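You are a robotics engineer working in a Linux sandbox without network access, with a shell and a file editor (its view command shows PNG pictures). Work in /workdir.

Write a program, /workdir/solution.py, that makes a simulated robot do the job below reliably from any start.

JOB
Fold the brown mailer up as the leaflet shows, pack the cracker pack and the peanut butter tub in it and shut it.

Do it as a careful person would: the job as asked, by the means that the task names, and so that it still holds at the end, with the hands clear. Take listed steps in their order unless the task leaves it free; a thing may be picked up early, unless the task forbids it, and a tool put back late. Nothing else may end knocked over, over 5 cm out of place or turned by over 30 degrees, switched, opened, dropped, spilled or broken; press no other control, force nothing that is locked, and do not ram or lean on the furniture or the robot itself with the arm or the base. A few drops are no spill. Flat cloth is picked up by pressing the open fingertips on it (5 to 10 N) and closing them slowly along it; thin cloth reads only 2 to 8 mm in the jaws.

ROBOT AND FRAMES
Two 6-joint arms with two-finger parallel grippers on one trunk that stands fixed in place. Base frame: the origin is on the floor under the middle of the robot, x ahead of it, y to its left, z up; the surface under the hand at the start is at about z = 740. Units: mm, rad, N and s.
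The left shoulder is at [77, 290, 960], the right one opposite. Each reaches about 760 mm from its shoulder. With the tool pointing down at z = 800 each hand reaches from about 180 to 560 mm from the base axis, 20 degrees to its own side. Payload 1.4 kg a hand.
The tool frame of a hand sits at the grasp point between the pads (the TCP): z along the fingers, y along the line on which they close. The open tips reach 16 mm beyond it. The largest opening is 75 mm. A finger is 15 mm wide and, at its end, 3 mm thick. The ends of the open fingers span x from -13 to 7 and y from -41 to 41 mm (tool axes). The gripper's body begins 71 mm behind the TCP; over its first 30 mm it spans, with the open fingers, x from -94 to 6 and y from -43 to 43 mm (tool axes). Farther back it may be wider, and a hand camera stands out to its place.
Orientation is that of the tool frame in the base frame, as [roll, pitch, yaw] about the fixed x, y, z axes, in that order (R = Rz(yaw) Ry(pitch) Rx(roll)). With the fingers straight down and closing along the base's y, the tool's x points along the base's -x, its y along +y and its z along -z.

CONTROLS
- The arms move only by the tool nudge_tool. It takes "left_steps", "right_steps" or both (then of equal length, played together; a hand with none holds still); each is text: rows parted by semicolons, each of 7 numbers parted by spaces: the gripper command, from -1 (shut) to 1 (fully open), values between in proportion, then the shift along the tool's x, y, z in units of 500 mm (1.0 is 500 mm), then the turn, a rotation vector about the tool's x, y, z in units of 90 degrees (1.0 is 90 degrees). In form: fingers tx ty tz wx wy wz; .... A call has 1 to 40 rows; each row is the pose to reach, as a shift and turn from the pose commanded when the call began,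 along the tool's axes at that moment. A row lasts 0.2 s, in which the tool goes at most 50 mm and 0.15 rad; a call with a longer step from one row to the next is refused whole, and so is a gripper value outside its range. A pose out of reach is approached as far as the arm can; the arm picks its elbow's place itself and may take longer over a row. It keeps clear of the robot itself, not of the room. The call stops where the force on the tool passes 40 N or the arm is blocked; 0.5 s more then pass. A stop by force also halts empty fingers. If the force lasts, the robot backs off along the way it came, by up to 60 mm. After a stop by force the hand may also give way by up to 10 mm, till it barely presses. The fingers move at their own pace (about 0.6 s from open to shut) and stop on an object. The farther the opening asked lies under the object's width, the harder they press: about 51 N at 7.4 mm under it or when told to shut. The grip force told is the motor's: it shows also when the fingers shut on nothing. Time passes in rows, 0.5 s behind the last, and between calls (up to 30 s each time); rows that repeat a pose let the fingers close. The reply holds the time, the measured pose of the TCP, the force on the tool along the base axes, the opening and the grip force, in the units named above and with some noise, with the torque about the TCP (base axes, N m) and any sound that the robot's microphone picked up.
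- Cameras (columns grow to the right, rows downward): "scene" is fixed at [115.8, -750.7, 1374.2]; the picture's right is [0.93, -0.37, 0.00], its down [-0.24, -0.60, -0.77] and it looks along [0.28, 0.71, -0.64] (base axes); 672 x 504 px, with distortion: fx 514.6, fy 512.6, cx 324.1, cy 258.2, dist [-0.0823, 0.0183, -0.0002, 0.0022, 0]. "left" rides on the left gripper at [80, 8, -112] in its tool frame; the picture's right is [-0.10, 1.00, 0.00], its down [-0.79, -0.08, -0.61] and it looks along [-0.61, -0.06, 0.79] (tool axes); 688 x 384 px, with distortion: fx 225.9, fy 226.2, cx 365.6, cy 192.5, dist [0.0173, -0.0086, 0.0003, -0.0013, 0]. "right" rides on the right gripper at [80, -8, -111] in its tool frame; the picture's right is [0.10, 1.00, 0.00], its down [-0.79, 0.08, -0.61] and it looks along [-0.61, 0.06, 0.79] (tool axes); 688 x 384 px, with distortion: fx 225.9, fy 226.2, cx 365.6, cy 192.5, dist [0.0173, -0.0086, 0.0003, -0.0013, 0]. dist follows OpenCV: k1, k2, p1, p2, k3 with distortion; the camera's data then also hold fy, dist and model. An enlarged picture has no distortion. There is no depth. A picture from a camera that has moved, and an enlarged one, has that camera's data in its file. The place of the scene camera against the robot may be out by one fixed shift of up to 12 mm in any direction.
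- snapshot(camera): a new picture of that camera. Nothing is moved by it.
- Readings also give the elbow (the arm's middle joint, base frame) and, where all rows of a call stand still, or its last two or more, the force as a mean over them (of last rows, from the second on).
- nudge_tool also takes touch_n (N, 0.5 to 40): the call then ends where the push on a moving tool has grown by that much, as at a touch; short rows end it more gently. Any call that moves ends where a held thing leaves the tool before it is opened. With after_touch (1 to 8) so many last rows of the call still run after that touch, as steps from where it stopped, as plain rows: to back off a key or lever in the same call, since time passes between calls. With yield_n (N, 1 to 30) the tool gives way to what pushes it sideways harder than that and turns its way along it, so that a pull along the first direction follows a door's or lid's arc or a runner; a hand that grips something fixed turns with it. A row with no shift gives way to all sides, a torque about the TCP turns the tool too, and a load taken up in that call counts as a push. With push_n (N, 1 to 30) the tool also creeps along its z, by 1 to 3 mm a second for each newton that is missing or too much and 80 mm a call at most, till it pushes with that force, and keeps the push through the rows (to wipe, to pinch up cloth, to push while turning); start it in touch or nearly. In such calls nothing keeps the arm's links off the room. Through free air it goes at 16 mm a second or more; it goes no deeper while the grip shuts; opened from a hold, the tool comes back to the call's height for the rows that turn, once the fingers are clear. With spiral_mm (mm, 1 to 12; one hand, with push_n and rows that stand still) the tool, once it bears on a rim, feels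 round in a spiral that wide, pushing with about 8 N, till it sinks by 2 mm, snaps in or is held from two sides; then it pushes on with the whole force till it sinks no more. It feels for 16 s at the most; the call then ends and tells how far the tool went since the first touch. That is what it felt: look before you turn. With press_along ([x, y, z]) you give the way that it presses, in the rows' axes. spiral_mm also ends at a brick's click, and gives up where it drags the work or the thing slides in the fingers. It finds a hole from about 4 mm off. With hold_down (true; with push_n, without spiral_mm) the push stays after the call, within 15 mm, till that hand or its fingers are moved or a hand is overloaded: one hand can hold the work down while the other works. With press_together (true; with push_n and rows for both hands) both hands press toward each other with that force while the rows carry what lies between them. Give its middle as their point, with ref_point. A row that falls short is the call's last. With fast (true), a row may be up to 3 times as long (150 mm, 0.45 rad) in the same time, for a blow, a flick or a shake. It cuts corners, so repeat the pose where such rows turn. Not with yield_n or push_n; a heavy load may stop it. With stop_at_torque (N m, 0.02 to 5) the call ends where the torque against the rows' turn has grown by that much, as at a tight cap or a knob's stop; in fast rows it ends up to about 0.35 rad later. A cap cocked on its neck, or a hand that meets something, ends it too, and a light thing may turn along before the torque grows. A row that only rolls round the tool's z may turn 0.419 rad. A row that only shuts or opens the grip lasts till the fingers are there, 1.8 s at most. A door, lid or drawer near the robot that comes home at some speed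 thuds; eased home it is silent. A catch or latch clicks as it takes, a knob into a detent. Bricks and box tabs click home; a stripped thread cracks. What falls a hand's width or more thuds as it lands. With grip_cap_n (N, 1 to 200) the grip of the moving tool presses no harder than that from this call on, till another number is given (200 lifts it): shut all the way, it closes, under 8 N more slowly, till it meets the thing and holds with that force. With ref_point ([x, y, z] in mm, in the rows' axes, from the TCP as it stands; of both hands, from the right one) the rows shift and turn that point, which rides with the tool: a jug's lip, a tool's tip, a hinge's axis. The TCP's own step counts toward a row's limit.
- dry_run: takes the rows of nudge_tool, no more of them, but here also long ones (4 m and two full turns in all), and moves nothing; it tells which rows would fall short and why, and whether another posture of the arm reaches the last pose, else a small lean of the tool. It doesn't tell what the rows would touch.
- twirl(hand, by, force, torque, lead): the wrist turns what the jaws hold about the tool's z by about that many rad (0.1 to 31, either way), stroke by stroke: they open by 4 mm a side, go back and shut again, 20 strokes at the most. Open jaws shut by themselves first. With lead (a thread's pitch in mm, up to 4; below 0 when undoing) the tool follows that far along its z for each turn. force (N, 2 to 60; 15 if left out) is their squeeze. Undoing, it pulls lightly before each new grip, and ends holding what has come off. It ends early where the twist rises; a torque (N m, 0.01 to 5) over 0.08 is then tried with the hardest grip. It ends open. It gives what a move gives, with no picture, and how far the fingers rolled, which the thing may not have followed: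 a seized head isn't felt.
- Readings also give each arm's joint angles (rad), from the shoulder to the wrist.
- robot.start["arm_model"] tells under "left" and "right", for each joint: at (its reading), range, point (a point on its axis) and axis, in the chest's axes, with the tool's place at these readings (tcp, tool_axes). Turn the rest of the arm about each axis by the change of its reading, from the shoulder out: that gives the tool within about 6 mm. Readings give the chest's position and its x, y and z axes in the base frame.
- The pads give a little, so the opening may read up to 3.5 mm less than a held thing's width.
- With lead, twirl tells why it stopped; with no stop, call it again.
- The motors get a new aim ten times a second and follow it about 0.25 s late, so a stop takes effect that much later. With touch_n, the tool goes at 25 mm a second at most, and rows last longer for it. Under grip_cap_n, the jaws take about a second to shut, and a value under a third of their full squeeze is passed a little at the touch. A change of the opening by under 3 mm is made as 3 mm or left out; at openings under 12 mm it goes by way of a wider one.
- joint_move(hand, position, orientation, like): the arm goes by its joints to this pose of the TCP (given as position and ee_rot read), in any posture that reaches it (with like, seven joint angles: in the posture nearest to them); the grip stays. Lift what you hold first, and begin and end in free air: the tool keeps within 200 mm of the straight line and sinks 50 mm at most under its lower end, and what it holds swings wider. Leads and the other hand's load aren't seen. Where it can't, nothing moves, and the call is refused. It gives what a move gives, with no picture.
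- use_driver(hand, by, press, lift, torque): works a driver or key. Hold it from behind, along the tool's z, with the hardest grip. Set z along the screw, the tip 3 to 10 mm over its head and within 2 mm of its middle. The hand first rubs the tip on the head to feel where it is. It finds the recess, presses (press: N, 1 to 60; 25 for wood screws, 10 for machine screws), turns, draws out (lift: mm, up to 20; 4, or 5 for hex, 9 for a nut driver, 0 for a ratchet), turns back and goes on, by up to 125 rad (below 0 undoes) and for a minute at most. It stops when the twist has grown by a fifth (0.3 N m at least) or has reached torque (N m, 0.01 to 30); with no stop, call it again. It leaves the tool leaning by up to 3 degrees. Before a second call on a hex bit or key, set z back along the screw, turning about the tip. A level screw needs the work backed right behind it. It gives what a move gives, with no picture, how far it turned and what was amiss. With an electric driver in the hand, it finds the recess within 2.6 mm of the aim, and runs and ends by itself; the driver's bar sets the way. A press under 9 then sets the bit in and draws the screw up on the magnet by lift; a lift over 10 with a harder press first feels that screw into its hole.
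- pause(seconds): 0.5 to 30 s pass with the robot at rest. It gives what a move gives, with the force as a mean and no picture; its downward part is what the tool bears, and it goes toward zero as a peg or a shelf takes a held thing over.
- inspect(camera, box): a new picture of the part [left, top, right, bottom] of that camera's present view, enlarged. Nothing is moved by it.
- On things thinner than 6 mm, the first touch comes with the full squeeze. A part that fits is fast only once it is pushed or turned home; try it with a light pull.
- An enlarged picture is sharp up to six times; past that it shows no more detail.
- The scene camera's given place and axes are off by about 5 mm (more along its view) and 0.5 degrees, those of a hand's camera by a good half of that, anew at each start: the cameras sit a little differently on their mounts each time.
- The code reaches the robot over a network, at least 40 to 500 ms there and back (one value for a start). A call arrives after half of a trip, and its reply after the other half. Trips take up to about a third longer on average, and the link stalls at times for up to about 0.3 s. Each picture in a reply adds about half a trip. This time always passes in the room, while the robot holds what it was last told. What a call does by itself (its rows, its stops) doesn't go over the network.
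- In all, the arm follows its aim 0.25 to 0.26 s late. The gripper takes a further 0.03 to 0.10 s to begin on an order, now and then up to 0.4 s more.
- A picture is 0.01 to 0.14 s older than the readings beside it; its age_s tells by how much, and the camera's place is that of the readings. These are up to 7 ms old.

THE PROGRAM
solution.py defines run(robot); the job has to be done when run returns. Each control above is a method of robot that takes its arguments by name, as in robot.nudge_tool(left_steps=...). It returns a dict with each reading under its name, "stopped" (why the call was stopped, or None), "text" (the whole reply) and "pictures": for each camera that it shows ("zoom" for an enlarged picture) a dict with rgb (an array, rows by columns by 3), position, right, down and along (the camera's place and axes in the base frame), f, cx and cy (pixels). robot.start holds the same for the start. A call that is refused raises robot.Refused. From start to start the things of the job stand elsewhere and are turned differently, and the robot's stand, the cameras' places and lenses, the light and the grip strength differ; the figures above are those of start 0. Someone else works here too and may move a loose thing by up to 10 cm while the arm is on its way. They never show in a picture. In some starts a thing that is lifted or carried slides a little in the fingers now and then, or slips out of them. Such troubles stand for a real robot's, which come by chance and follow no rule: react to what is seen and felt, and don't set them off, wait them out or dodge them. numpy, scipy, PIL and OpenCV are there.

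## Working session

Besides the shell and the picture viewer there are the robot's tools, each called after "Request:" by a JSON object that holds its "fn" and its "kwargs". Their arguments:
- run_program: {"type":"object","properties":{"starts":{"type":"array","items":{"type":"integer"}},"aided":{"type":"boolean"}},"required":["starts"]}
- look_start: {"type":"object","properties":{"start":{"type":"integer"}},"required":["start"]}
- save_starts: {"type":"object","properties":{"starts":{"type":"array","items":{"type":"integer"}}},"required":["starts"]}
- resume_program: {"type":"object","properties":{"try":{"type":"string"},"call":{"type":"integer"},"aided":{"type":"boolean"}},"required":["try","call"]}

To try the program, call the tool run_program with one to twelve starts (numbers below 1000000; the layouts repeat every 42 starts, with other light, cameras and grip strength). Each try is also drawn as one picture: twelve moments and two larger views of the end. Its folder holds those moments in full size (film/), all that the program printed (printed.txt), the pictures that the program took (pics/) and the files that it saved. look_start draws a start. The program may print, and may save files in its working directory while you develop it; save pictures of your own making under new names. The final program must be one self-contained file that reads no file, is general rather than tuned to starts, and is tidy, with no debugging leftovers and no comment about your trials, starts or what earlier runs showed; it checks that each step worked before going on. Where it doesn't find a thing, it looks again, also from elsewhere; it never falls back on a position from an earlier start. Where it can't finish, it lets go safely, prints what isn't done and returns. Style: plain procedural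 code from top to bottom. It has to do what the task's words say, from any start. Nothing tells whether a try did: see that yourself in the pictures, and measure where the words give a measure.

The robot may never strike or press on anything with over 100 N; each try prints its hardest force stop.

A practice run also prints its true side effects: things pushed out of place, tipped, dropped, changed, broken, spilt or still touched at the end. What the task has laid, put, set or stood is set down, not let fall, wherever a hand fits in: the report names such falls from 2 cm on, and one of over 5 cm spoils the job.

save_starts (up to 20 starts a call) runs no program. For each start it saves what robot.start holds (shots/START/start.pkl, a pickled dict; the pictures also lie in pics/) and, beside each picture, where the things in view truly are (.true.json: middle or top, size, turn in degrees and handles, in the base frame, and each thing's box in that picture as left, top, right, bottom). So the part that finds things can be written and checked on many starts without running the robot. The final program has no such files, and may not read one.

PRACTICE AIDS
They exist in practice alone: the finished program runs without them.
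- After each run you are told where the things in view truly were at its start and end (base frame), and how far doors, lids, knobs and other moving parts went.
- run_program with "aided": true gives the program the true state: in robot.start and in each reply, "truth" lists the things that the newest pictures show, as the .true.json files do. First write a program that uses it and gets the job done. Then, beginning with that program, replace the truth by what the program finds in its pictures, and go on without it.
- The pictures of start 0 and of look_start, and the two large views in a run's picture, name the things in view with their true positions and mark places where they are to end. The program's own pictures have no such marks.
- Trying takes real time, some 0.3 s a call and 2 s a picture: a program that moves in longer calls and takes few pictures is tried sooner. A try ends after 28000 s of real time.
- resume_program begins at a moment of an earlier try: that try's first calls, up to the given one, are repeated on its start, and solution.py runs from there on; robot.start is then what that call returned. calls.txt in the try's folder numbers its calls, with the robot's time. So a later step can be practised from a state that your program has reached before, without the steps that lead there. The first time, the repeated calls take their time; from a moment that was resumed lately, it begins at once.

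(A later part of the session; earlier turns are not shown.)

```bash
cd /workdir; cat src/d_arm.py src/e_look.py src/f_hands.py src/g_survey.py
```

```text
# ---------------------------------------------------------------- the arms
# state['x'] holds all that is estimated from pictures, state['P'] its covariance: for each arm its joint offsets,
# sag, joint gains, base and camera mount errors; the scene camera's error; the mailer's x, y and turn.

JOINT_RANGE = np.array([[-2.58, 2.58], [-1.535, 2.059], [0.035, 3.054], [-1.535, 1.535], [0.035, 3.106], [-2.059, 2.059]])
JOINT_STIFFNESS = np.array([80, 80, 80, 10, 10, 10.0])
LINK_WEIGHT = np.array([14.4, 9.6, 4.6, 3.9, 7.8])
STRAIGHT_ELBOW = 0.45
WRIST_TO_TCP = np.array([44.0, 0.0, 166.3])
BLOCK = {'left': slice(0, 30), 'right': slice(30, 60), 'scene': slice(60, 66), 'mailer': slice(66, 69)}
MM_DEG = np.array([1, 1, 1, np.pi / 180, np.pi / 180, np.pi / 180])
ARM_MEAN = np.r_[np.zeros(6), 0, 0.05, 0.12, 0.4, 0.4, 0.4, np.zeros(18)]
ARM_SPREAD = np.r_[1, 1.5, 1.5, 3, 2.5, 3.5, 0.01, 0.08, 0.1, 0.4, 0.6, 0.6, 0.5, 0.4, 0.6, 0.6, 0.4, 0.2,
                   4, 4, 3, 0.4, 0.7, 0.1, 2, 2, 2, 0.3, 0.3, 0.3]


class Failure(Exception):
    pass


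def arm_chain(hand, q):
    """The tool's pose at joint angles q, with a point on each joint's axis and that axis."""
    s = SIDE[hand]
    R, p, points, axes = np.eye(3), np.array([60, 300 * s, 960.0]), [], []
    for link, axis, angle in (((0, 0, 0), (0, 0, -s), q[0]), ((20, 0, 0), (0, 1, 0), q[1]),
                              ((0, 0, 264), (0, 1, 0), q[2]), ((-60, 0, 245), (0, 1, 0), q[3] - np.pi / 2),
                              ((74, 0, 0), (0, 0, s), q[4] - np.pi / 2), ((0, 0, 0), (-s, 0, 0), q[5])):
        p = p + R @ link
        points.append(p)
        axes.append(R @ axis)
        R = R @ spin(np.multiply(axis, angle))
    R = R @ [[0, 0, 1], [0, 1, 0], [-1, 0, 0]]
    return pose(p + R @ WRIST_TO_TCP, R), np.array(points), np.array(axes)


def joints_for(hand, T):
    """Joint angles that give the tool pose T, or come as near as the arm's length allows."""
    s = SIDE[hand]
    wrist = T[:3, 3] - T[:3, :3] @ WRIST_TO_TCP - (60, 300 * s, 960)
    heading = np.arctan2(wrist[1], wrist[0])
    R = spin([0, 0, -heading]) @ T[:3, :3]
    pitch, swing = np.arctan2(-R[2, 2], R[0, 2]), np.arcsin(np.clip(R[1, 2], -1, 1))
    across = (spin([0, pitch, 0]) @ spin([0, 0, swing])).T @ R[:, 1]
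    out, up = np.hypot(*wrist[:2]) - 20 - 74 * np.cos(pitch), wrist[2] + 74 * np.sin(pitch)
    upper, fore = 264.0, np.hypot(245, 60)
    elbow = np.arccos(np.clip((out ** 2 + up ** 2 - upper ** 2 - fore ** 2) / (2 * upper * fore), -1, 0.99))
    shoulder = np.arctan2(out, up) - np.arctan2(fore * np.sin(elbow), upper + fore * np.cos(elbow))
    elbow += np.arctan2(60, 245)
    return np.array([-s * heading, shoulder, elbow, pitch - shoulder - elbow + np.pi / 2, np.pi / 2 + s * swing,
                     -s * np.arctan2(across[2], across[1])])


def joint_margin(hand, T):
    q = joints_for(hand, T)
    return min((q - JOINT_RANGE[:, 0]).min(), (JOINT_RANGE[:, 1] - q).min(), q[2] - STRAIGHT_ELBOW)


def joint_errors(hand, q, errors):
    T, p, axes = arm_chain(hand, q)
    centres = np.array([(p[1] + p[2]) / 2, (p[2] + p[3]) / 2, (p[3] + p[4]) / 2, p[4], carry(T, (-30, 0, -100))])
    lever = (centres[None] - p[:, None]) / 1000
    load = np.triu(lever[..., 0] * axes[:, 1:2] - lever[..., 1] * axes[:, :1], -1) @ LINK_WEIGHT
    return np.radians(errors[0] + errors[1] * load + errors[2] * (q - (0.5, 0.5, 1.5, 0.8, 1.5, 0.5)))


def base_error(hand, errors):
    base = pose((60, 300 * SIDE[hand], 960))
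    return base @ untwist(errors[3] * MM_DEG) @ inverse(base)


def true_tool(hand, reading, x=None):
    """Where the tool truly is when the robot reads this pose."""
    errors, q = (state['x'] if x is None else x)[BLOCK[hand]].reshape(5, 6), joints_for(hand, reading)
    return base_error(hand, errors) @ arm_chain(hand, q + joint_errors(hand, q, errors))[0]


def reading_for(hand, T):
    """The pose to command so that the tool truly gets to T."""
    errors = state['x'][BLOCK[hand]].reshape(5, 6)
    goal = joints_for(hand, inverse(base_error(hand, errors)) @ T)
    q = goal - joint_errors(hand, goal - joint_errors(hand, goal, errors), errors)
    return arm_chain(hand, np.clip(q, JOINT_RANGE[:, 0] + 0.015, JOINT_RANGE[:, 1] - 0.015))[0]


def pressing(hand, T, force, point=TIP):
    """The pose to aim at so that the soft arm, held at T, pushes with this force (base axes) at a point of the tool."""
    q = joints_for(hand, T)
    _, points, axes = arm_chain(hand, q)
    torques = np.cross(axes, (carry(T, point) - points) / 1000) @ force
    return arm_chain(hand, q + torques / JOINT_STIFFNESS)[0]


def reading(hand):
    reply = state['reply']
    return pose(reply[hand + '_position'], Rotation.from_euler('xyz', reply[hand + '_ee_rot']).as_matrix())


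def tool(hand):
    return true_tool(hand, reading(hand))


def aimed(hand):
    return true_tool(hand, state['command'][hand])


def begin(robot):
    state.update(robot=robot, reply=robot.start, opening={hand: 75.0 for hand in HANDS}, folds={}, unsure=set(),
                 x=np.r_[ARM_MEAN, ARM_MEAN, np.zeros(6), 360, 0, 0], random=np.random.default_rng(0),
                 P=np.diag(np.r_[ARM_SPREAD, ARM_SPREAD, 8, 8, 8, 0.5, 0.5, 0.5, 70, 90, 30] ** 2))
    state['command'] = {hand: reading(hand) for hand in HANDS}
    state['mount'] = {hand: inverse(reading(hand)) @ given_pose(robot.start['pictures'][hand]) for hand in HANDS}


# ---------------------------------------------------------------- moving

def plan_rows(paths, step):
    """One command and opening a row, taking the hands together through their lists of true poses and openings."""
    rows = {hand: [(state['command'][hand], state['opening'][hand])] for hand in paths}
    at = {hand: (aimed(hand), state['opening'][hand]) for hand in paths}
    for k in range(max(len(path) for path in paths.values())):
        to = {hand: path[min(k, len(path) - 1)] for hand, path in paths.items()}
        gaps = np.array([apart(at[hand][0], to[hand][0]) for hand in paths])
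        count = max(1, int(np.ceil((gaps / (step, min(0.13, step / 100))).max() - 0.01)))
        for share in np.arange(1, count + 1) / count:
            goals = {hand: reading_for(hand, between(at[hand][0], to[hand][0], share)) for hand in paths}
            parts = int(max(np.divide(apart(rows[hand][-1][0], T), (48, 0.145)).max() for hand, T in goals.items())) + 1
            for hand, T in goals.items():
                opening = at[hand][1] + share * (to[hand][1] - at[hand][1])
                rows[hand] += [(between(rows[hand][-1][0], T, (i + 1) / parts), opening) for i in range(parts)]
        at = to
    return {hand: line[1:] for hand, line in rows.items()}


def with_openings(hand, path):
    """A pose, or a list of poses and (pose, opening) pairs, as a list of pairs."""
    opening, pairs = state['opening'][hand], []
    for item in path if isinstance(path, list) else [path]:
        T, opening = item if isinstance(item, tuple) else (item, opening)
        pairs.append((T, opening))
    return pairs


def play(rows, options):
    """Sends up to 40 rows for each hand. Gives the number of rows that were played before any stop."""
    steps = {}
    for hand, line in rows.items():
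        back = inverse(state['command'][hand])
        numbers = [np.r_[opening / 37.5 - 1, twist(back @ T) / np.repeat([500, np.pi / 2], 3)] for T, opening in line]
        steps[hand + '_steps'] = '; '.join(' '.join('%.5f' % n for n in row) for row in numbers)
    reply = state['reply'] = state['robot'].nudge_tool(**steps, **options)
    row = re.search(r'in row (\d+)', reply['stopped'] or '')
    for hand, line in rows.items():
        state['command'][hand], state['opening'][hand] = line[int(row[1]) - 1 if row else -1]
    for hand in HANDS:
        if reply['stopped'] or hand + ' hand out of reach' in reply['text']:
            state['unsure'].add(hand)
        if reply['stopped']:
            state['command'][hand] = reading(hand)
    return int(row[1]) if row else len(line)


def move(paths, step=40.0, **options):
    """Plays a path for each hand named, in steps of so many millimetres. Gives False if a hand was blocked."""
    rows = plan_rows({hand: with_openings(hand, path) for hand, path in paths.items()}, step)
    waiting = {hand: (state['command'][hand], state['opening'][hand]) for hand in HANDS if hand not in paths}
    while len(next(iter(rows.values()))):
        done = play({hand: line[:40] for hand, line in rows.items()}, options)
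        rows = {hand: line[done:] for hand, line in rows.items()}
        stopped = state['reply']['stopped']
        if stopped:
            go_on = 'held thing' in stopped
            goals = {**waiting, **{hand: line[0] for hand, line in rows.items() if line and go_on}}
            if goals:
                play(plan_rows({hand: [(true_tool(hand, T), opening)] for hand, (T, opening) in goals.items()}, 10), {})
            if not go_on:
                return False
    return True


def set_grip(hand, opening, newtons=200):
    """Opens or shuts a hand where it stands, and gives the opening that it then reads."""
    move({hand: [(aimed(hand), opening)] * 5}, grip_cap_n=newtons)
    return state['reply'][hand + '_opening']


def settle(goals, tolerance=1.5, tries=3):
    """Works off the joints' friction: corrects the aim till the fingertips stand at their goals."""
    for _ in range(tries):
        misses = {hand: carry(goal, TIP) - carry(tool(hand), TIP) for hand, goal in goals.items()}
        off = {hand: miss for hand, miss in misses.items() if np.linalg.norm(miss) > tolerance}
        if not off:
            return
        move({hand: pose(0.8 * np.clip(miss, -8, 8)) @ aimed(hand) for hand, miss in off.items()})

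# ---------------------------------------------------------------- keeping track of the mailer

def mailer_pose(x=None):
    east, north, heading = (state['x'] if x is None else x)[BLOCK['mailer']]
    return pose((east, north, TABLE), spin([0, 0, np.radians(heading)]))


def camera_pose(view, x=None):
    x, camera = state['x'] if x is None else x, view['camera']
    if camera == 'scene':
        return view['pose'] @ untwist(x[BLOCK['scene']] * MM_DEG)
    mount = state['mount'][camera]
    return true_tool(camera, view['pose'] @ inverse(mount), x) @ mount @ untwist(x[BLOCK[camera]][24:] * MM_DEG)


def mailer_in(view, x=None):
    return inverse(camera_pose(view, x)) @ mailer_pose(x)


def arm_parts(hand):
    """Convex pieces of a whole arm, in the base frame."""
    T = tool(hand)
    points = arm_chain(hand, joints_for(hand, T))[1]
    cube = np.array([(a, b, c) for a in (-1, 1) for b in (-1, 1) for c in (-1, 1)]) * 38.0
    links = [np.vstack([a + cube, b + cube]) for a, b in zip(points[:4], points[1:5])]
    return [carry(T, part) for part in hand_parts(state['reply'][hand + '_opening'])] + links


def open_view(picture, camera):
    """A prepared picture in which the robot's own parts are marked as hidden."""
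    view = dict(prepare(picture), camera=camera)
    back = inverse(camera_pose(view))
    for hand in HANDS:
        if hand == camera:
            mount = inverse(state['mount'][hand])
            parts = [carry(mount, part) for part in hand_parts(state['reply'][hand + '_opening'])]
        else:
            parts = [carry(back, part) for part in arm_parts(hand)]
        hide(view, parts, int(view['K'][0, 0] / (32 if hand == camera else 100)))
    return view


def take_view(camera):
    return open_view(state['robot'].snapshot(camera=camera)['pictures'][camera], camera)


def expectation(view):
    """The mailer's expected pose in the camera's frame, its slopes by the estimate, and the covariance of its error."""
    x, expected = state['x'], mailer_in(view)
    slopes = np.zeros((6, len(x)))
    for k in np.r_[BLOCK[view['camera']], BLOCK['mailer']]:
        slopes[:, k] = twist(inverse(expected) @ mailer_in(view, x + 0.01 * (np.arange(len(x)) == k))) / 0.01
    noise = np.diag((np.array([0.4, 0.4, 0.4, 0.05, 0.05, 0.05]) * MM_DEG) ** 2)
    if view['camera'] != 'scene':
        wrist = np.vstack([np.cross(np.eye(3), -inverse(expected)[:3, 3]).T, np.eye(3)])
        noise += wrist @ wrist.T * np.radians(0.2) ** 2
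    return expected, slopes, slopes @ state['P'] @ slopes.T + noise


def search_poses(view, expected, folds, spread, count=3):
    """The few most promising shifts and turns of the mailer within a wide spread."""
    root, random = np.linalg.cholesky(spread), state['random']
    points, shrink = random.normal(size=(3000, 6)) * 1.2, 0.3
    for blur in (7, 4, 2):
        changes = np.tile(np.eye(4), (len(points), 1, 1))
        changes[:, :3, 3], changes[:, :3, :3] = points @ root.T[:, :3], Rotation.from_rotvec(points @ root.T[:, 3:]).as_matrix()
        scores = rate_poses(view, expected, folds, changes, blur)
        scores = scores / (abs(scores).max() + 1e-9) - 0.006 * (points ** 2).sum(1)
        if blur > 2:
            points = np.repeat(points[np.argsort(-scores)[:40]], 40, axis=0) + shrink * random.normal(size=(1600, 6))
            shrink *= 0.4
    return points[best_few(scores, points, count, 0.6)] @ root.T


def match_view(view, doubts=None):
    """Fits the mailer to a view. doubts: the creases to be measured, each with the spread of its angle."""
    doubts, folds = doubts or {}, state['folds']
    expected, slopes, spread = expectation(view)
    prior = np.diag(np.r_[np.zeros(6), [d ** -2.0 for d in doubts.values()]])
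    prior[:6, :6] = np.linalg.inv(spread)
    blur = view['K'][0, 0] * np.sqrt(np.trace(spread[:3, :3])) / np.linalg.norm(expected[:3, 3])
    starts = [np.zeros(6)] + (list(search_poses(view, expected, folds, spread)) if blur > 4 else [])
    matches = []
    for start in starts:
        found, angles, information = fit_mailer(view, expected, folds, list(doubts), prior,
                                                np.r_[start, np.zeros(len(doubts))])
        strength, weight, panel = edge_support(view, found, angles)
        change = twist(inverse(expected) @ found)
        surprise = change @ prior[:6, :6] @ change
        matches.append({'score': strength @ weight - 0.5 * surprise, 'support': strength @ weight / (weight.sum() + 10),
                        'surprise': surprise, 'pose': found, 'folds': angles, 'change': change, 'slopes': slopes,
                        'spread': spread, 'left_over': np.linalg.inv(information + prior), 'doubts': doubts})
    return max(matches, key=lambda match: match['score'])


def absorb(match):
    """Takes a match into the estimate."""
    gain = state['P'] @ match['slopes'].T @ np.linalg.inv(match['spread'])
    state['x'] = state['x'] + gain @ match['change']
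    state['P'] = state['P'] - gain @ (match['spread'] - match['left_over'][:6, :6]) @ gain.T
    state['folds'] = match['folds']


def loosen(shift, degrees):
    """The mailer may have moved by about this much."""
    block = BLOCK['mailer']
    state['P'][block, block] += np.diag([shift ** 2, shift ** 2, degrees ** 2])


def forget_mailer(place, spread):
    block = BLOCK['mailer']
    state['x'][block], state['P'][block], state['P'][:, block] = place, 0, 0
    state['P'][block, block] = np.diag(np.square(spread))


def search_blank(view):
    """The best match of the flat blank anywhere in front of the robot, and the place that it started from."""
    grid = np.array([(x, y) for x in range(230, 500, 10) for y in range(-230, 231, 10)], float)
    found = []
    for heading in range(-56, 57, 7):
        forget_mailer((360, 0, heading), (1, 1, 1))
        changes = inverse(mailer_pose()) @ [pose((x, y, TABLE), mailer_pose()[:3, :3]) for x, y in grid]
        scores = rate_poses(view, mailer_in(view), {}, changes, 6)
        found += [(scores[k], *grid[k], heading) for k in best_few(scores, grid, 3, 35)]
    found = np.array(found)
    matches = []
    for k in best_few(found[:, 0], found[:, 1:] * (1, 1, 3), 5, 40):
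        forget_mailer(found[k, 1:], (18, 18, 5))
        matches.append((match_view(view), found[k, 1:]))
    return max(matches, key=lambda pair: pair[0]['score'])

# ---------------------------------------------------------------- hand poses and plain moves

def other(hand):
    return HANDS[1 - HANDS.index(hand)]


def spot(hand, u, w, z, yaw=0.0, out=0.0, lean=0.0, frame=None):
    """The pose with the fingertips at u, w (towards the hand's own side) and z of the mailer.

    In degrees: yaw turns the fingers' heel inwards, out tips the hand to its own side, lean tips it to the robot.
    """
    s = SIDE[hand]
    R = turn('zyx', -s * yaw, -lean, -s * out) @ DOWN
    return (mailer_pose() if frame is None else frame) @ pose(np.array([u, s * w, z]) - R @ TIP, R)


def tip_place(hand):
    """The fingertips' u, w and z."""
    return carry(inverse(mailer_pose()) @ tool(hand), TIP) * (1, SIDE[hand], 1)


def raised(T, height):
    return pose((0, 0, height)) @ T


def within_reach(hand, T):
    """T, tipped about the fingertips towards the shoulder as far as the arm needs."""
    tip = carry(T, TIP)
    axis = np.cross(tip - (60, 300 * SIDE[hand], 0), (0, 0, 1))
    for degrees in range(0, 50, 3):
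        tipped = pose(tip, spin(np.radians(degrees) * axis / np.linalg.norm(axis))) @ pose(-tip) @ T
        if joint_margin(hand, tipped) > 0.12:
            break
    return tipped


def parked(hand):
    return spot(hand, 300, 330, 150, yaw=30, frame=pose((0, 0, TABLE)))


def backed(T, distance):
    return T @ pose((0, 0, -distance))


def pushing(hand, T, force):
    """The aim for pushing at T with a force given along u, w and z."""
    return pressing(hand, T, mailer_pose()[:3, :3] @ np.multiply(force, (1, SIDE[hand], 1)))


def press_down(goals, newtons):
    """Lands the fingertips gently on their places and leaves them pressing there."""
    move({hand: raised(T, 18) for hand, T in goals.items()}, step=25)
    move({hand: [T, pressing(hand, T, (0, 0, -newtons))] for hand, T in goals.items()}, step=6)


def lift_off(hands, height):
    move({hand: [tool(hand), raised(tool(hand), 12), raised(tool(hand), height)] for hand in hands}, step=20)


def let_go(hand, opening):
    """Takes the load off the arm, so that it doesn't spring away, and opens the hand."""
    move({hand: [tool(hand)] * 2}, step=8)
    set_grip(hand, opening)

# ---------------------------------------------------------------- finding and placing the blank

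def look(camera, doubts=None):
    match = match_view(take_view(camera), doubts)
    good = match['support'] > 0.33 and match['surprise'] < 40
    if good:
        absorb(match)
    return good


def find_blank():
    table = pose((0, 0, TABLE))
    for x, y, yaw in ((330, 130, 35), (300, 200, 60), (380, 110, 15)):
        move({hand: (spot(hand, x, y, 170, yaw, frame=table), 0) for hand in HANDS})
        views = [take_view(camera) for camera in HANDS]
        match, place = max((search_blank(view) for view in views), key=lambda pair: pair[0]['score'])
        forget_mailer(place, (18, 18, 5))
        absorb(match)
        checks = [match_view(view) for view in views]
        if min(check['support'] for check in checks) > 0.3:
            for view in views:
                absorb(match_view(view))
            return
        state['x'][:60], state['P'] = np.r_[ARM_MEAN, ARM_MEAN], np.diag(np.r_[ARM_SPREAD, ARM_SPREAD, np.ones(9)] ** 2)
    raise Failure('the mailer was not found')


def survey(poses):
    """Looks at the flat blank from several poses, which also tells how far off the arms' readings are."""
    for u, w, z, yaw, out, lean in poses:
        frame = pose(mailer_pose()[:3, 3])
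        move({hand: within_reach(hand, spot(hand, u, w, z, yaw, out, lean, frame)) for hand in HANDS})
        for hand in HANDS:
            look(hand)


def slide_mailer(goal, holds, newtons=4.0):
    """Drags the mailer under both hands' fingertips to goal (x, y, turn)."""
    start = state['x'][BLOCK['mailer']].copy()
    frames = [pose((x, y, TABLE), turn('z', heading)) for x, y, heading in np.linspace(start, goal, 6)]
    paths = {}
    for hand in HANDS:
        u, w, yaw, out = holds
        places = [carry(frame, (u, SIDE[hand] * w, CARD)) for frame in frames]
        paths[hand] = [within_reach(hand, spot(hand, 0, 0, 0, yaw, out, frame=pose(place))) for place in places]
    move({hand: raised(path[0], 60) for hand, path in paths.items()})
    press_down({hand: path[0] for hand, path in paths.items()}, newtons)
    pulls = {hand: carry(path[-1], TIP) - carry(path[-2], TIP) for hand, path in paths.items()}
    move({hand: [pressing(hand, T, newtons * (0.6 * pulls[hand] / (np.linalg.norm(pulls[hand]) + 0.5) - (0, 0, 1)))
                 for T in path[1:]] for hand, path in paths.items()}, step=12)
    tips = [carry(tool(hand), TIP) for hand in HANDS]
    lift_off(HANDS, 60)
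    across = tips[0] - tips[1]
    heading = np.arctan2(-across[0], across[1])
    centre = np.mean(tips, 0)[:2] - holds[0] * np.array([np.cos(heading), np.sin(heading)])
    forget_mailer((*centre, np.degrees(heading)), (7, 7, 2.5))
```

```bash
cd /workdir; cat src/h_walls.py src/i_roll.py src/k_lid.py
```

```text
# ---------------------------------------------------------------- raising flat panels

def polar(radius, degrees):
    return radius * np.array([np.cos(np.radians(degrees)), np.sin(np.radians(degrees))])


def about_crease(T, name, degrees):
    """T carried round with a panel as that is turned on by so many degrees."""
    _, point, axis, _ = PANELS[name]
    crease = mailer_pose() @ panel_poses(state['folds'])[name] @ pose((*point, CARD / 2))
    return crease @ pose(rotation=spin(np.radians(degrees) * np.r_[axis, 0.0])) @ inverse(crease) @ T


def prise(hand, astride, name, degrees):
    """Lifts a flat panel: one finger presses behind its crease, the other grips its edge, and the wrist turns."""
    place = inverse(mailer_pose()) @ astride
    thumb = min((TIP + (0, 39, 0), TIP - (0, 39, 0)), key=lambda p: np.linalg.norm(carry(place, p)[:2]))
    move({hand: (raised(astride, 90), 75)})
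    move({hand: raised(astride, 10)}, step=25)
    settle({hand: raised(astride, 8)}, 1.0)
    lag = (carry(aimed(hand), TIP) - carry(tool(hand), TIP)) * (1, 1, 0)
    move({hand: [pose(lag) @ astride, pressing(hand, astride, (0, 0, -18), 0.35 * thumb + 0.65 * TIP)]}, step=5)
    set_grip(hand, 50, 12)
    start = pose(carry(tool(hand), TIP) - carry(astride, TIP) + (0, 0, 2)) @ astride
    arc = [about_crease(start, name, angle) for angle in np.linspace(0, degrees, 10)]
    move({hand: [pressing(hand, T, (0, 0, -18), thumb) for T in arc]}, step=6)
    set_grip(hand, 75)
    move({hand: [tool(hand), raised(arc[-2], 22), raised(arc[4], 60), raised(astride, 100)]}, step=15)


def push_over(hand, at, crease, length, start, stiffness, newtons=0, dwell=0):
    """Takes a raised panel by its edge with the pad of one finger and folds it flat onto its neighbour.

    at(s, z) is the hand's pose with the middle of its fingertips s out from the mailer's middle and z high;
    stiffness is the force at the edge for each degree that the crease is strained.
    """
    inward = carry(at(0, 0), TIP) - carry(at(1, 0), TIP)

    def pad_at(s, z, opening, force=(0, 0)):
        return pressing(hand, at(s - opening / 2, z), force[0] * inward - (0, 0, force[1])), opening

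    overlap = min(15, length * np.sin(np.radians(start)) - 7)
    path = []
    for degrees in np.r_[np.linspace(start, 90, 8), 105, 120, 135, 150, 165, 176]:
        spring = stiffness * min(degrees - start, 11 + 0.4 * degrees) * (1 if degrees <= 90 else 1.3)
        force = polar(spring, degrees - 90) + polar(np.interp(degrees, (35, 70), (3.5, 0)), degrees)
        s, z = polar(length, degrees) + (1, -overlap) if degrees <= 90 else polar(length - 16, degrees) + (0, 3)
        path.append(pad_at(crease + s, z, np.interp(degrees, (25, 75), (70, 32)), force))
    s, z = polar(length, start) + (crease + 10, -overlap)
    move({hand: [pad_at(s, 95, 70), pad_at(s, z + 12, 70)]}, step=25)
    move({hand: [pad_at(s, z, 70)] + path}, step=7)
    flat = crease - length + 16
    if newtons:
        move({hand: [pad_at(flat + 4, 5, 32, (0, newtons))] * dwell}, step=6); brief('pressed', hand)
    move({hand: [pad_at(flat, 8, 32), pad_at(flat + 12, 40, 32), pad_at(crease + 8, 60, 50), pad_at(crease + 14, 100, 50)]}, step=15)


def about_back_crease(T, degrees):
    crease = mailer_pose() @ pose((66.5, 0, CARD / 2))
    return crease @ pose(rotation=turn('y', -degrees)) @ inverse(crease) @ T


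def on_back_ear(hand, wall, lean):
    """The hand astride a back ear, with the back wall at this angle."""
    u, z = polar(54, wall + 46) + (66.5, 1.5)
    return spot(hand, u, 105, z, lean=lean)


def take_back_ear(hand, lean):
    wall = state['folds'].get('back', 0.0)
    grasp = on_back_ear(hand, wall, lean)
    move({hand: (raised(grasp, 50), 36)})
    move({hand: grasp}, step=15)
    settle({hand: grasp})
    return set_grip(hand, 0) > 1.2


def turn_back_wall(hand, degrees, newtons):
    """Turns the wall by the ear that the hand holds; the table keeps the floor from turning along."""
    start, change = tool(hand), degrees - state['folds'].get('back', 0.0)
    move({hand: [pressing(hand, about_back_crease(start, angle), (0, 0, -newtons))
                 for angle in np.linspace(0, change + 3, 9)]}, step=6)
    state['folds']['back'] = degrees


def hold_floor(hand, newtons=25):
    hold = spot(hand, 30, 55, CARD, 90, 25)
    move({hand: (raised(hold, 110), 0)})
    press_down({hand: hold}, newtons)


def fold_front_wall(hand, newtons, dwell):
    """Folds the front wall right over onto the floor, from where it springs back to upright."""
    def at(s, z):
        return spot(hand, -s, 65, z, 90, 25)

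    push_over(hand, at, 66.5, 68, state['folds']['front'], 0.085, newtons, dwell)


def on_front_wall(hand, w):
    return spot(hand, -72.5, w, 42, 90, 27, 8)


def hold_front_wall(hand):
    grasp = on_front_wall(hand, 63)
    move({hand: [(raised(grasp, 60), 40), raised(grasp, 35)]})
    move({hand: grasp}, step=15)
    set_grip(hand, 0)
    move({hand: pressing(hand, tool(hand), (0, 0, -10))}, step=8)


def ear_jaws(hand, degrees, z=38):
    """One finger behind a front ear that stands at this angle, the other in front of the wall."""
    w, u = polar(42, degrees) + (105, -72) + polar(6, degrees - 90)
    front = min(u, -86)
    return spot(hand, (u + front) / 2, w, z, 90, 27, 4), u - front


def fold_front_ear(hand):
    """Sweeps a front ear round with one finger and squeezes it against the wall with the other."""
    start = state['folds'][hand + ' front ear'] - 22
    move({hand: [ear_jaws(hand, start, 100), ear_jaws(hand, start, 75)]}, step=30)
    move({hand: [ear_jaws(hand, degrees) for degrees in np.linspace(start, 165, 12)] + [(on_front_wall(hand, 64), 20)]}, step=8)
    return set_grip(hand, 0)


def leave_front_ear(hand):
    move({hand: [(on_front_wall(hand, 64), 0)] + [(on_front_wall(hand, 64), 22)] * 3})
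    move({hand: [ear_jaws(hand, degrees) for degrees in (165, 150, 130, 110, 90, 70)] + [ear_jaws(hand, 70, 100)]}, step=12)

# ---------------------------------------------------------------- rolling the side walls

OUTER, INNER = 1, -1


def finger_at(hand, which, w, z, opening, out, inward=0, down=0):
    """The aim and opening that put the outer or the inner fingertip at w and z, pushing inwards and down."""
    w, z = (w, z) - which * polar(opening / 2, -out)
    force = mailer_pose()[:3, :3] @ (0, -SIDE[hand] * inward, -down)
    return pressing(hand, spot(hand, 8, w, z, 0, out, 25), force, TIP + (0, which * SIDE[hand] * opening / 2, 0)), opening


def finger_place(hand, which):
    tip = TIP + (0, which * SIDE[hand] * state['reply'][hand + '_opening'] / 2, 0)
    return carry(inverse(mailer_pose()) @ tool(hand), tip) * (1, SIDE[hand], 1)


def raise_side(hand):
    """The other hand tips the tray, so that a finger gets under the side's edge and can raise it."""
    keeper = other(hand)
    level, edge = aimed(keeper), mailer_pose() @ pose((0, SIDE[keeper] * 108, 0))
    move({keeper: edge @ pose(rotation=turn('x', 5 * SIDE[hand])) @ inverse(edge) @ level}, step=5)
    move({hand: [finger_at(hand, OUTER, 280, 90, 75, 40), finger_at(hand, OUTER, 275, 22, 75, 40)]}, step=25)
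    move({hand: [finger_at(hand, OUTER, 268, 5, 75, 40), finger_at(hand, OUTER, 234, 5, 75, 40)]}, step=8)
    move({keeper: level, hand: finger_at(hand, OUTER, 234, 18, 75, 40)}, step=5)
    move({hand: [finger_at(hand, OUTER, *polar(radius, degrees) + (108.3, 1.5), 75, out, 3 * np.sin(np.radians(degrees)))
                 for radius, degrees, out in ((127, 22, 40), (124, 45, 40), (114, 65, 35), (100, 80, 27), (90, 89, 20))]}, step=8)


def break_top_crease(hand):
    """Pushes just above the narrow top strip, which a push on the far edge would leave straight."""
    move({hand: raised(aimed(hand), 90 - finger_place(hand, OUTER)[2])}, step=5)
    move({hand: [finger_at(hand, OUTER, w, z, 75, 20, inward, down)
                 for w, z, inward, down in ((105, 88, 6, 6), (101, 86, 8, 12), (96, 83, 7, 14), (92, 77, 4, 15))]}, step=5)
    brief('broken', hand)
    move({hand: [finger_at(hand, OUTER, w, z, 75, out)
                 for w, z, out in ((92, 76, 20), (105, 90, 20), (150, 90, 30), (175, 110, 30), (180, 160, 30))]}, step=12)


def roll_inner_wall(hand):
    """Takes the inner wall over the ears and down with the inner finger, while the outer one meets the outer wall."""
    move({hand: [finger_at(hand, INNER, 200, 160, 40, 35), finger_at(hand, INNER, 190, 100, 40, 35)]}, step=20)
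    for w, z, opening, out, down in (
        (150, 100, 60, 35, 0), (110, 110, 70, 35, 0), (75, 108, 75, 35, 1), (54, 94, 75, 30, 2), (46, 76, 75, 25, 2), (47, 55, 70, 15, 3),
        (55, 37, 60, 5, 3), (66, 24, 48, 0, 3), (75, 17, 38, 0, 3), (84, 16, 28, 0, 0), (92, 17, 19, 0, -2)):
        move({hand: finger_at(hand, INNER, w, z, opening, out, down=down)}, step=7); pr((w,z),hand,-1); print('     ',tab(hand))


def clicks():
    return state['reply']['text'].count('click')


def seat_tabs(hand):
    """Squeezes the double wall till the tabs stand over their slots, then slides the eased grip down."""
    move({hand: [tool(hand)] * 2}, step=8, grip_cap_n=20)
    heard = 0
    for newtons in (22, 5):
        set_grip(hand, 0, newtons)
        heard += clicks(); print(tab(hand), state['reply'][hand + '_opening'])
    move({hand: [pushing(hand, tool(hand), (0, 0, -16))] * 3}, step=4); print(tab(hand))
    return heard + clicks()


def hold_side_wall(hand):
    grasp = spot(hand, 8, 105, 28, lean=22)
    move({hand: [(raised(grasp, 90), 45), raised(grasp, 60)]})
    move({hand: grasp}, step=15)
    set_grip(hand, 0)
    move({hand: pushing(hand, tool(hand), (0, 0, -15))}, step=6)

# ---------------------------------------------------------------- the lid

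def on_panel(hand, name, u, w, tipped, changes=None):
    """The hand astride a panel, its fingertips at u, w of the flat blank, reaching in over the far edge."""
    panel = mailer_pose() @ panel_poses({**state['folds'], **(changes or {})})[name]
    return spot(hand, 0, 0, 0, 90, tipped, frame=panel @ pose((u, SIDE[hand] * w, CARD / 2), turn('y', 90)))


def on_wing(hand, degrees):
    return on_panel(hand, hand + ' wing', 205, 128, 48, {hand + ' wing': degrees})


def take_wings():
    grasps = {hand: on_wing(hand, state['folds'].get(hand + ' wing', 0.0)) for hand in HANDS}
    move({hand: (backed(T, 70), 45) for hand, T in grasps.items()})
    move(grasps, step=15)
    settle(grasps)
    move({hand: [(aimed(hand), 0)] * 5 for hand in HANDS}, grip_cap_n=200)


def turn_wing(hand, angles, dwell=0):
    path = [on_wing(hand, angle) for angle in angles]
    move({hand: path + path[-1:] * dwell}, step=12)
    state['folds'][hand + ' wing'] = angles[-1]


def on_flap(hand, flap, lid):
    return on_panel(hand, 'flap', 284, 30, 40, {'flap': flap, 'lid': lid})


def lid_frame(degrees):
    """At the lid's hinge: z along the lid, x out of its back."""
    return mailer_pose() @ panel_poses({**state['folds'], 'lid': degrees})['lid'] @ pose((135.5, 0, CARD / 2), turn('y', 90))


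def flap_jaws(hand, degrees, behind):
    """The front fingertip on the flap that stands at this angle, the other one so far behind the lid."""
    s, depth = polar(42, degrees) + polar(1.5, degrees - 90)
    return spot(hand, (behind - depth) / 2, 25, 128.5 + s, 90, 38, frame=lid_frame(state['folds']['lid'])), behind + depth


def astride_lid(hand, lid, wing, gap=0):
    """The inner finger behind the lid, the outer one against the outside of a wing at this angle."""
    w, depth = polar(40, wing) + (97, 0) + polar(6, wing - 110)
    yaw = -np.degrees(np.arcsin((depth + 7 + gap) / 75))
    T = spot(hand, 0, 0, 0, yaw, 30, frame=np.eye(4))
    outer = carry(T, TIP + (0, SIDE[hand] * 37.5, 0))
    return lid_frame(lid) @ pose((-depth, SIDE[hand] * w, 80) - outer) @ T
```

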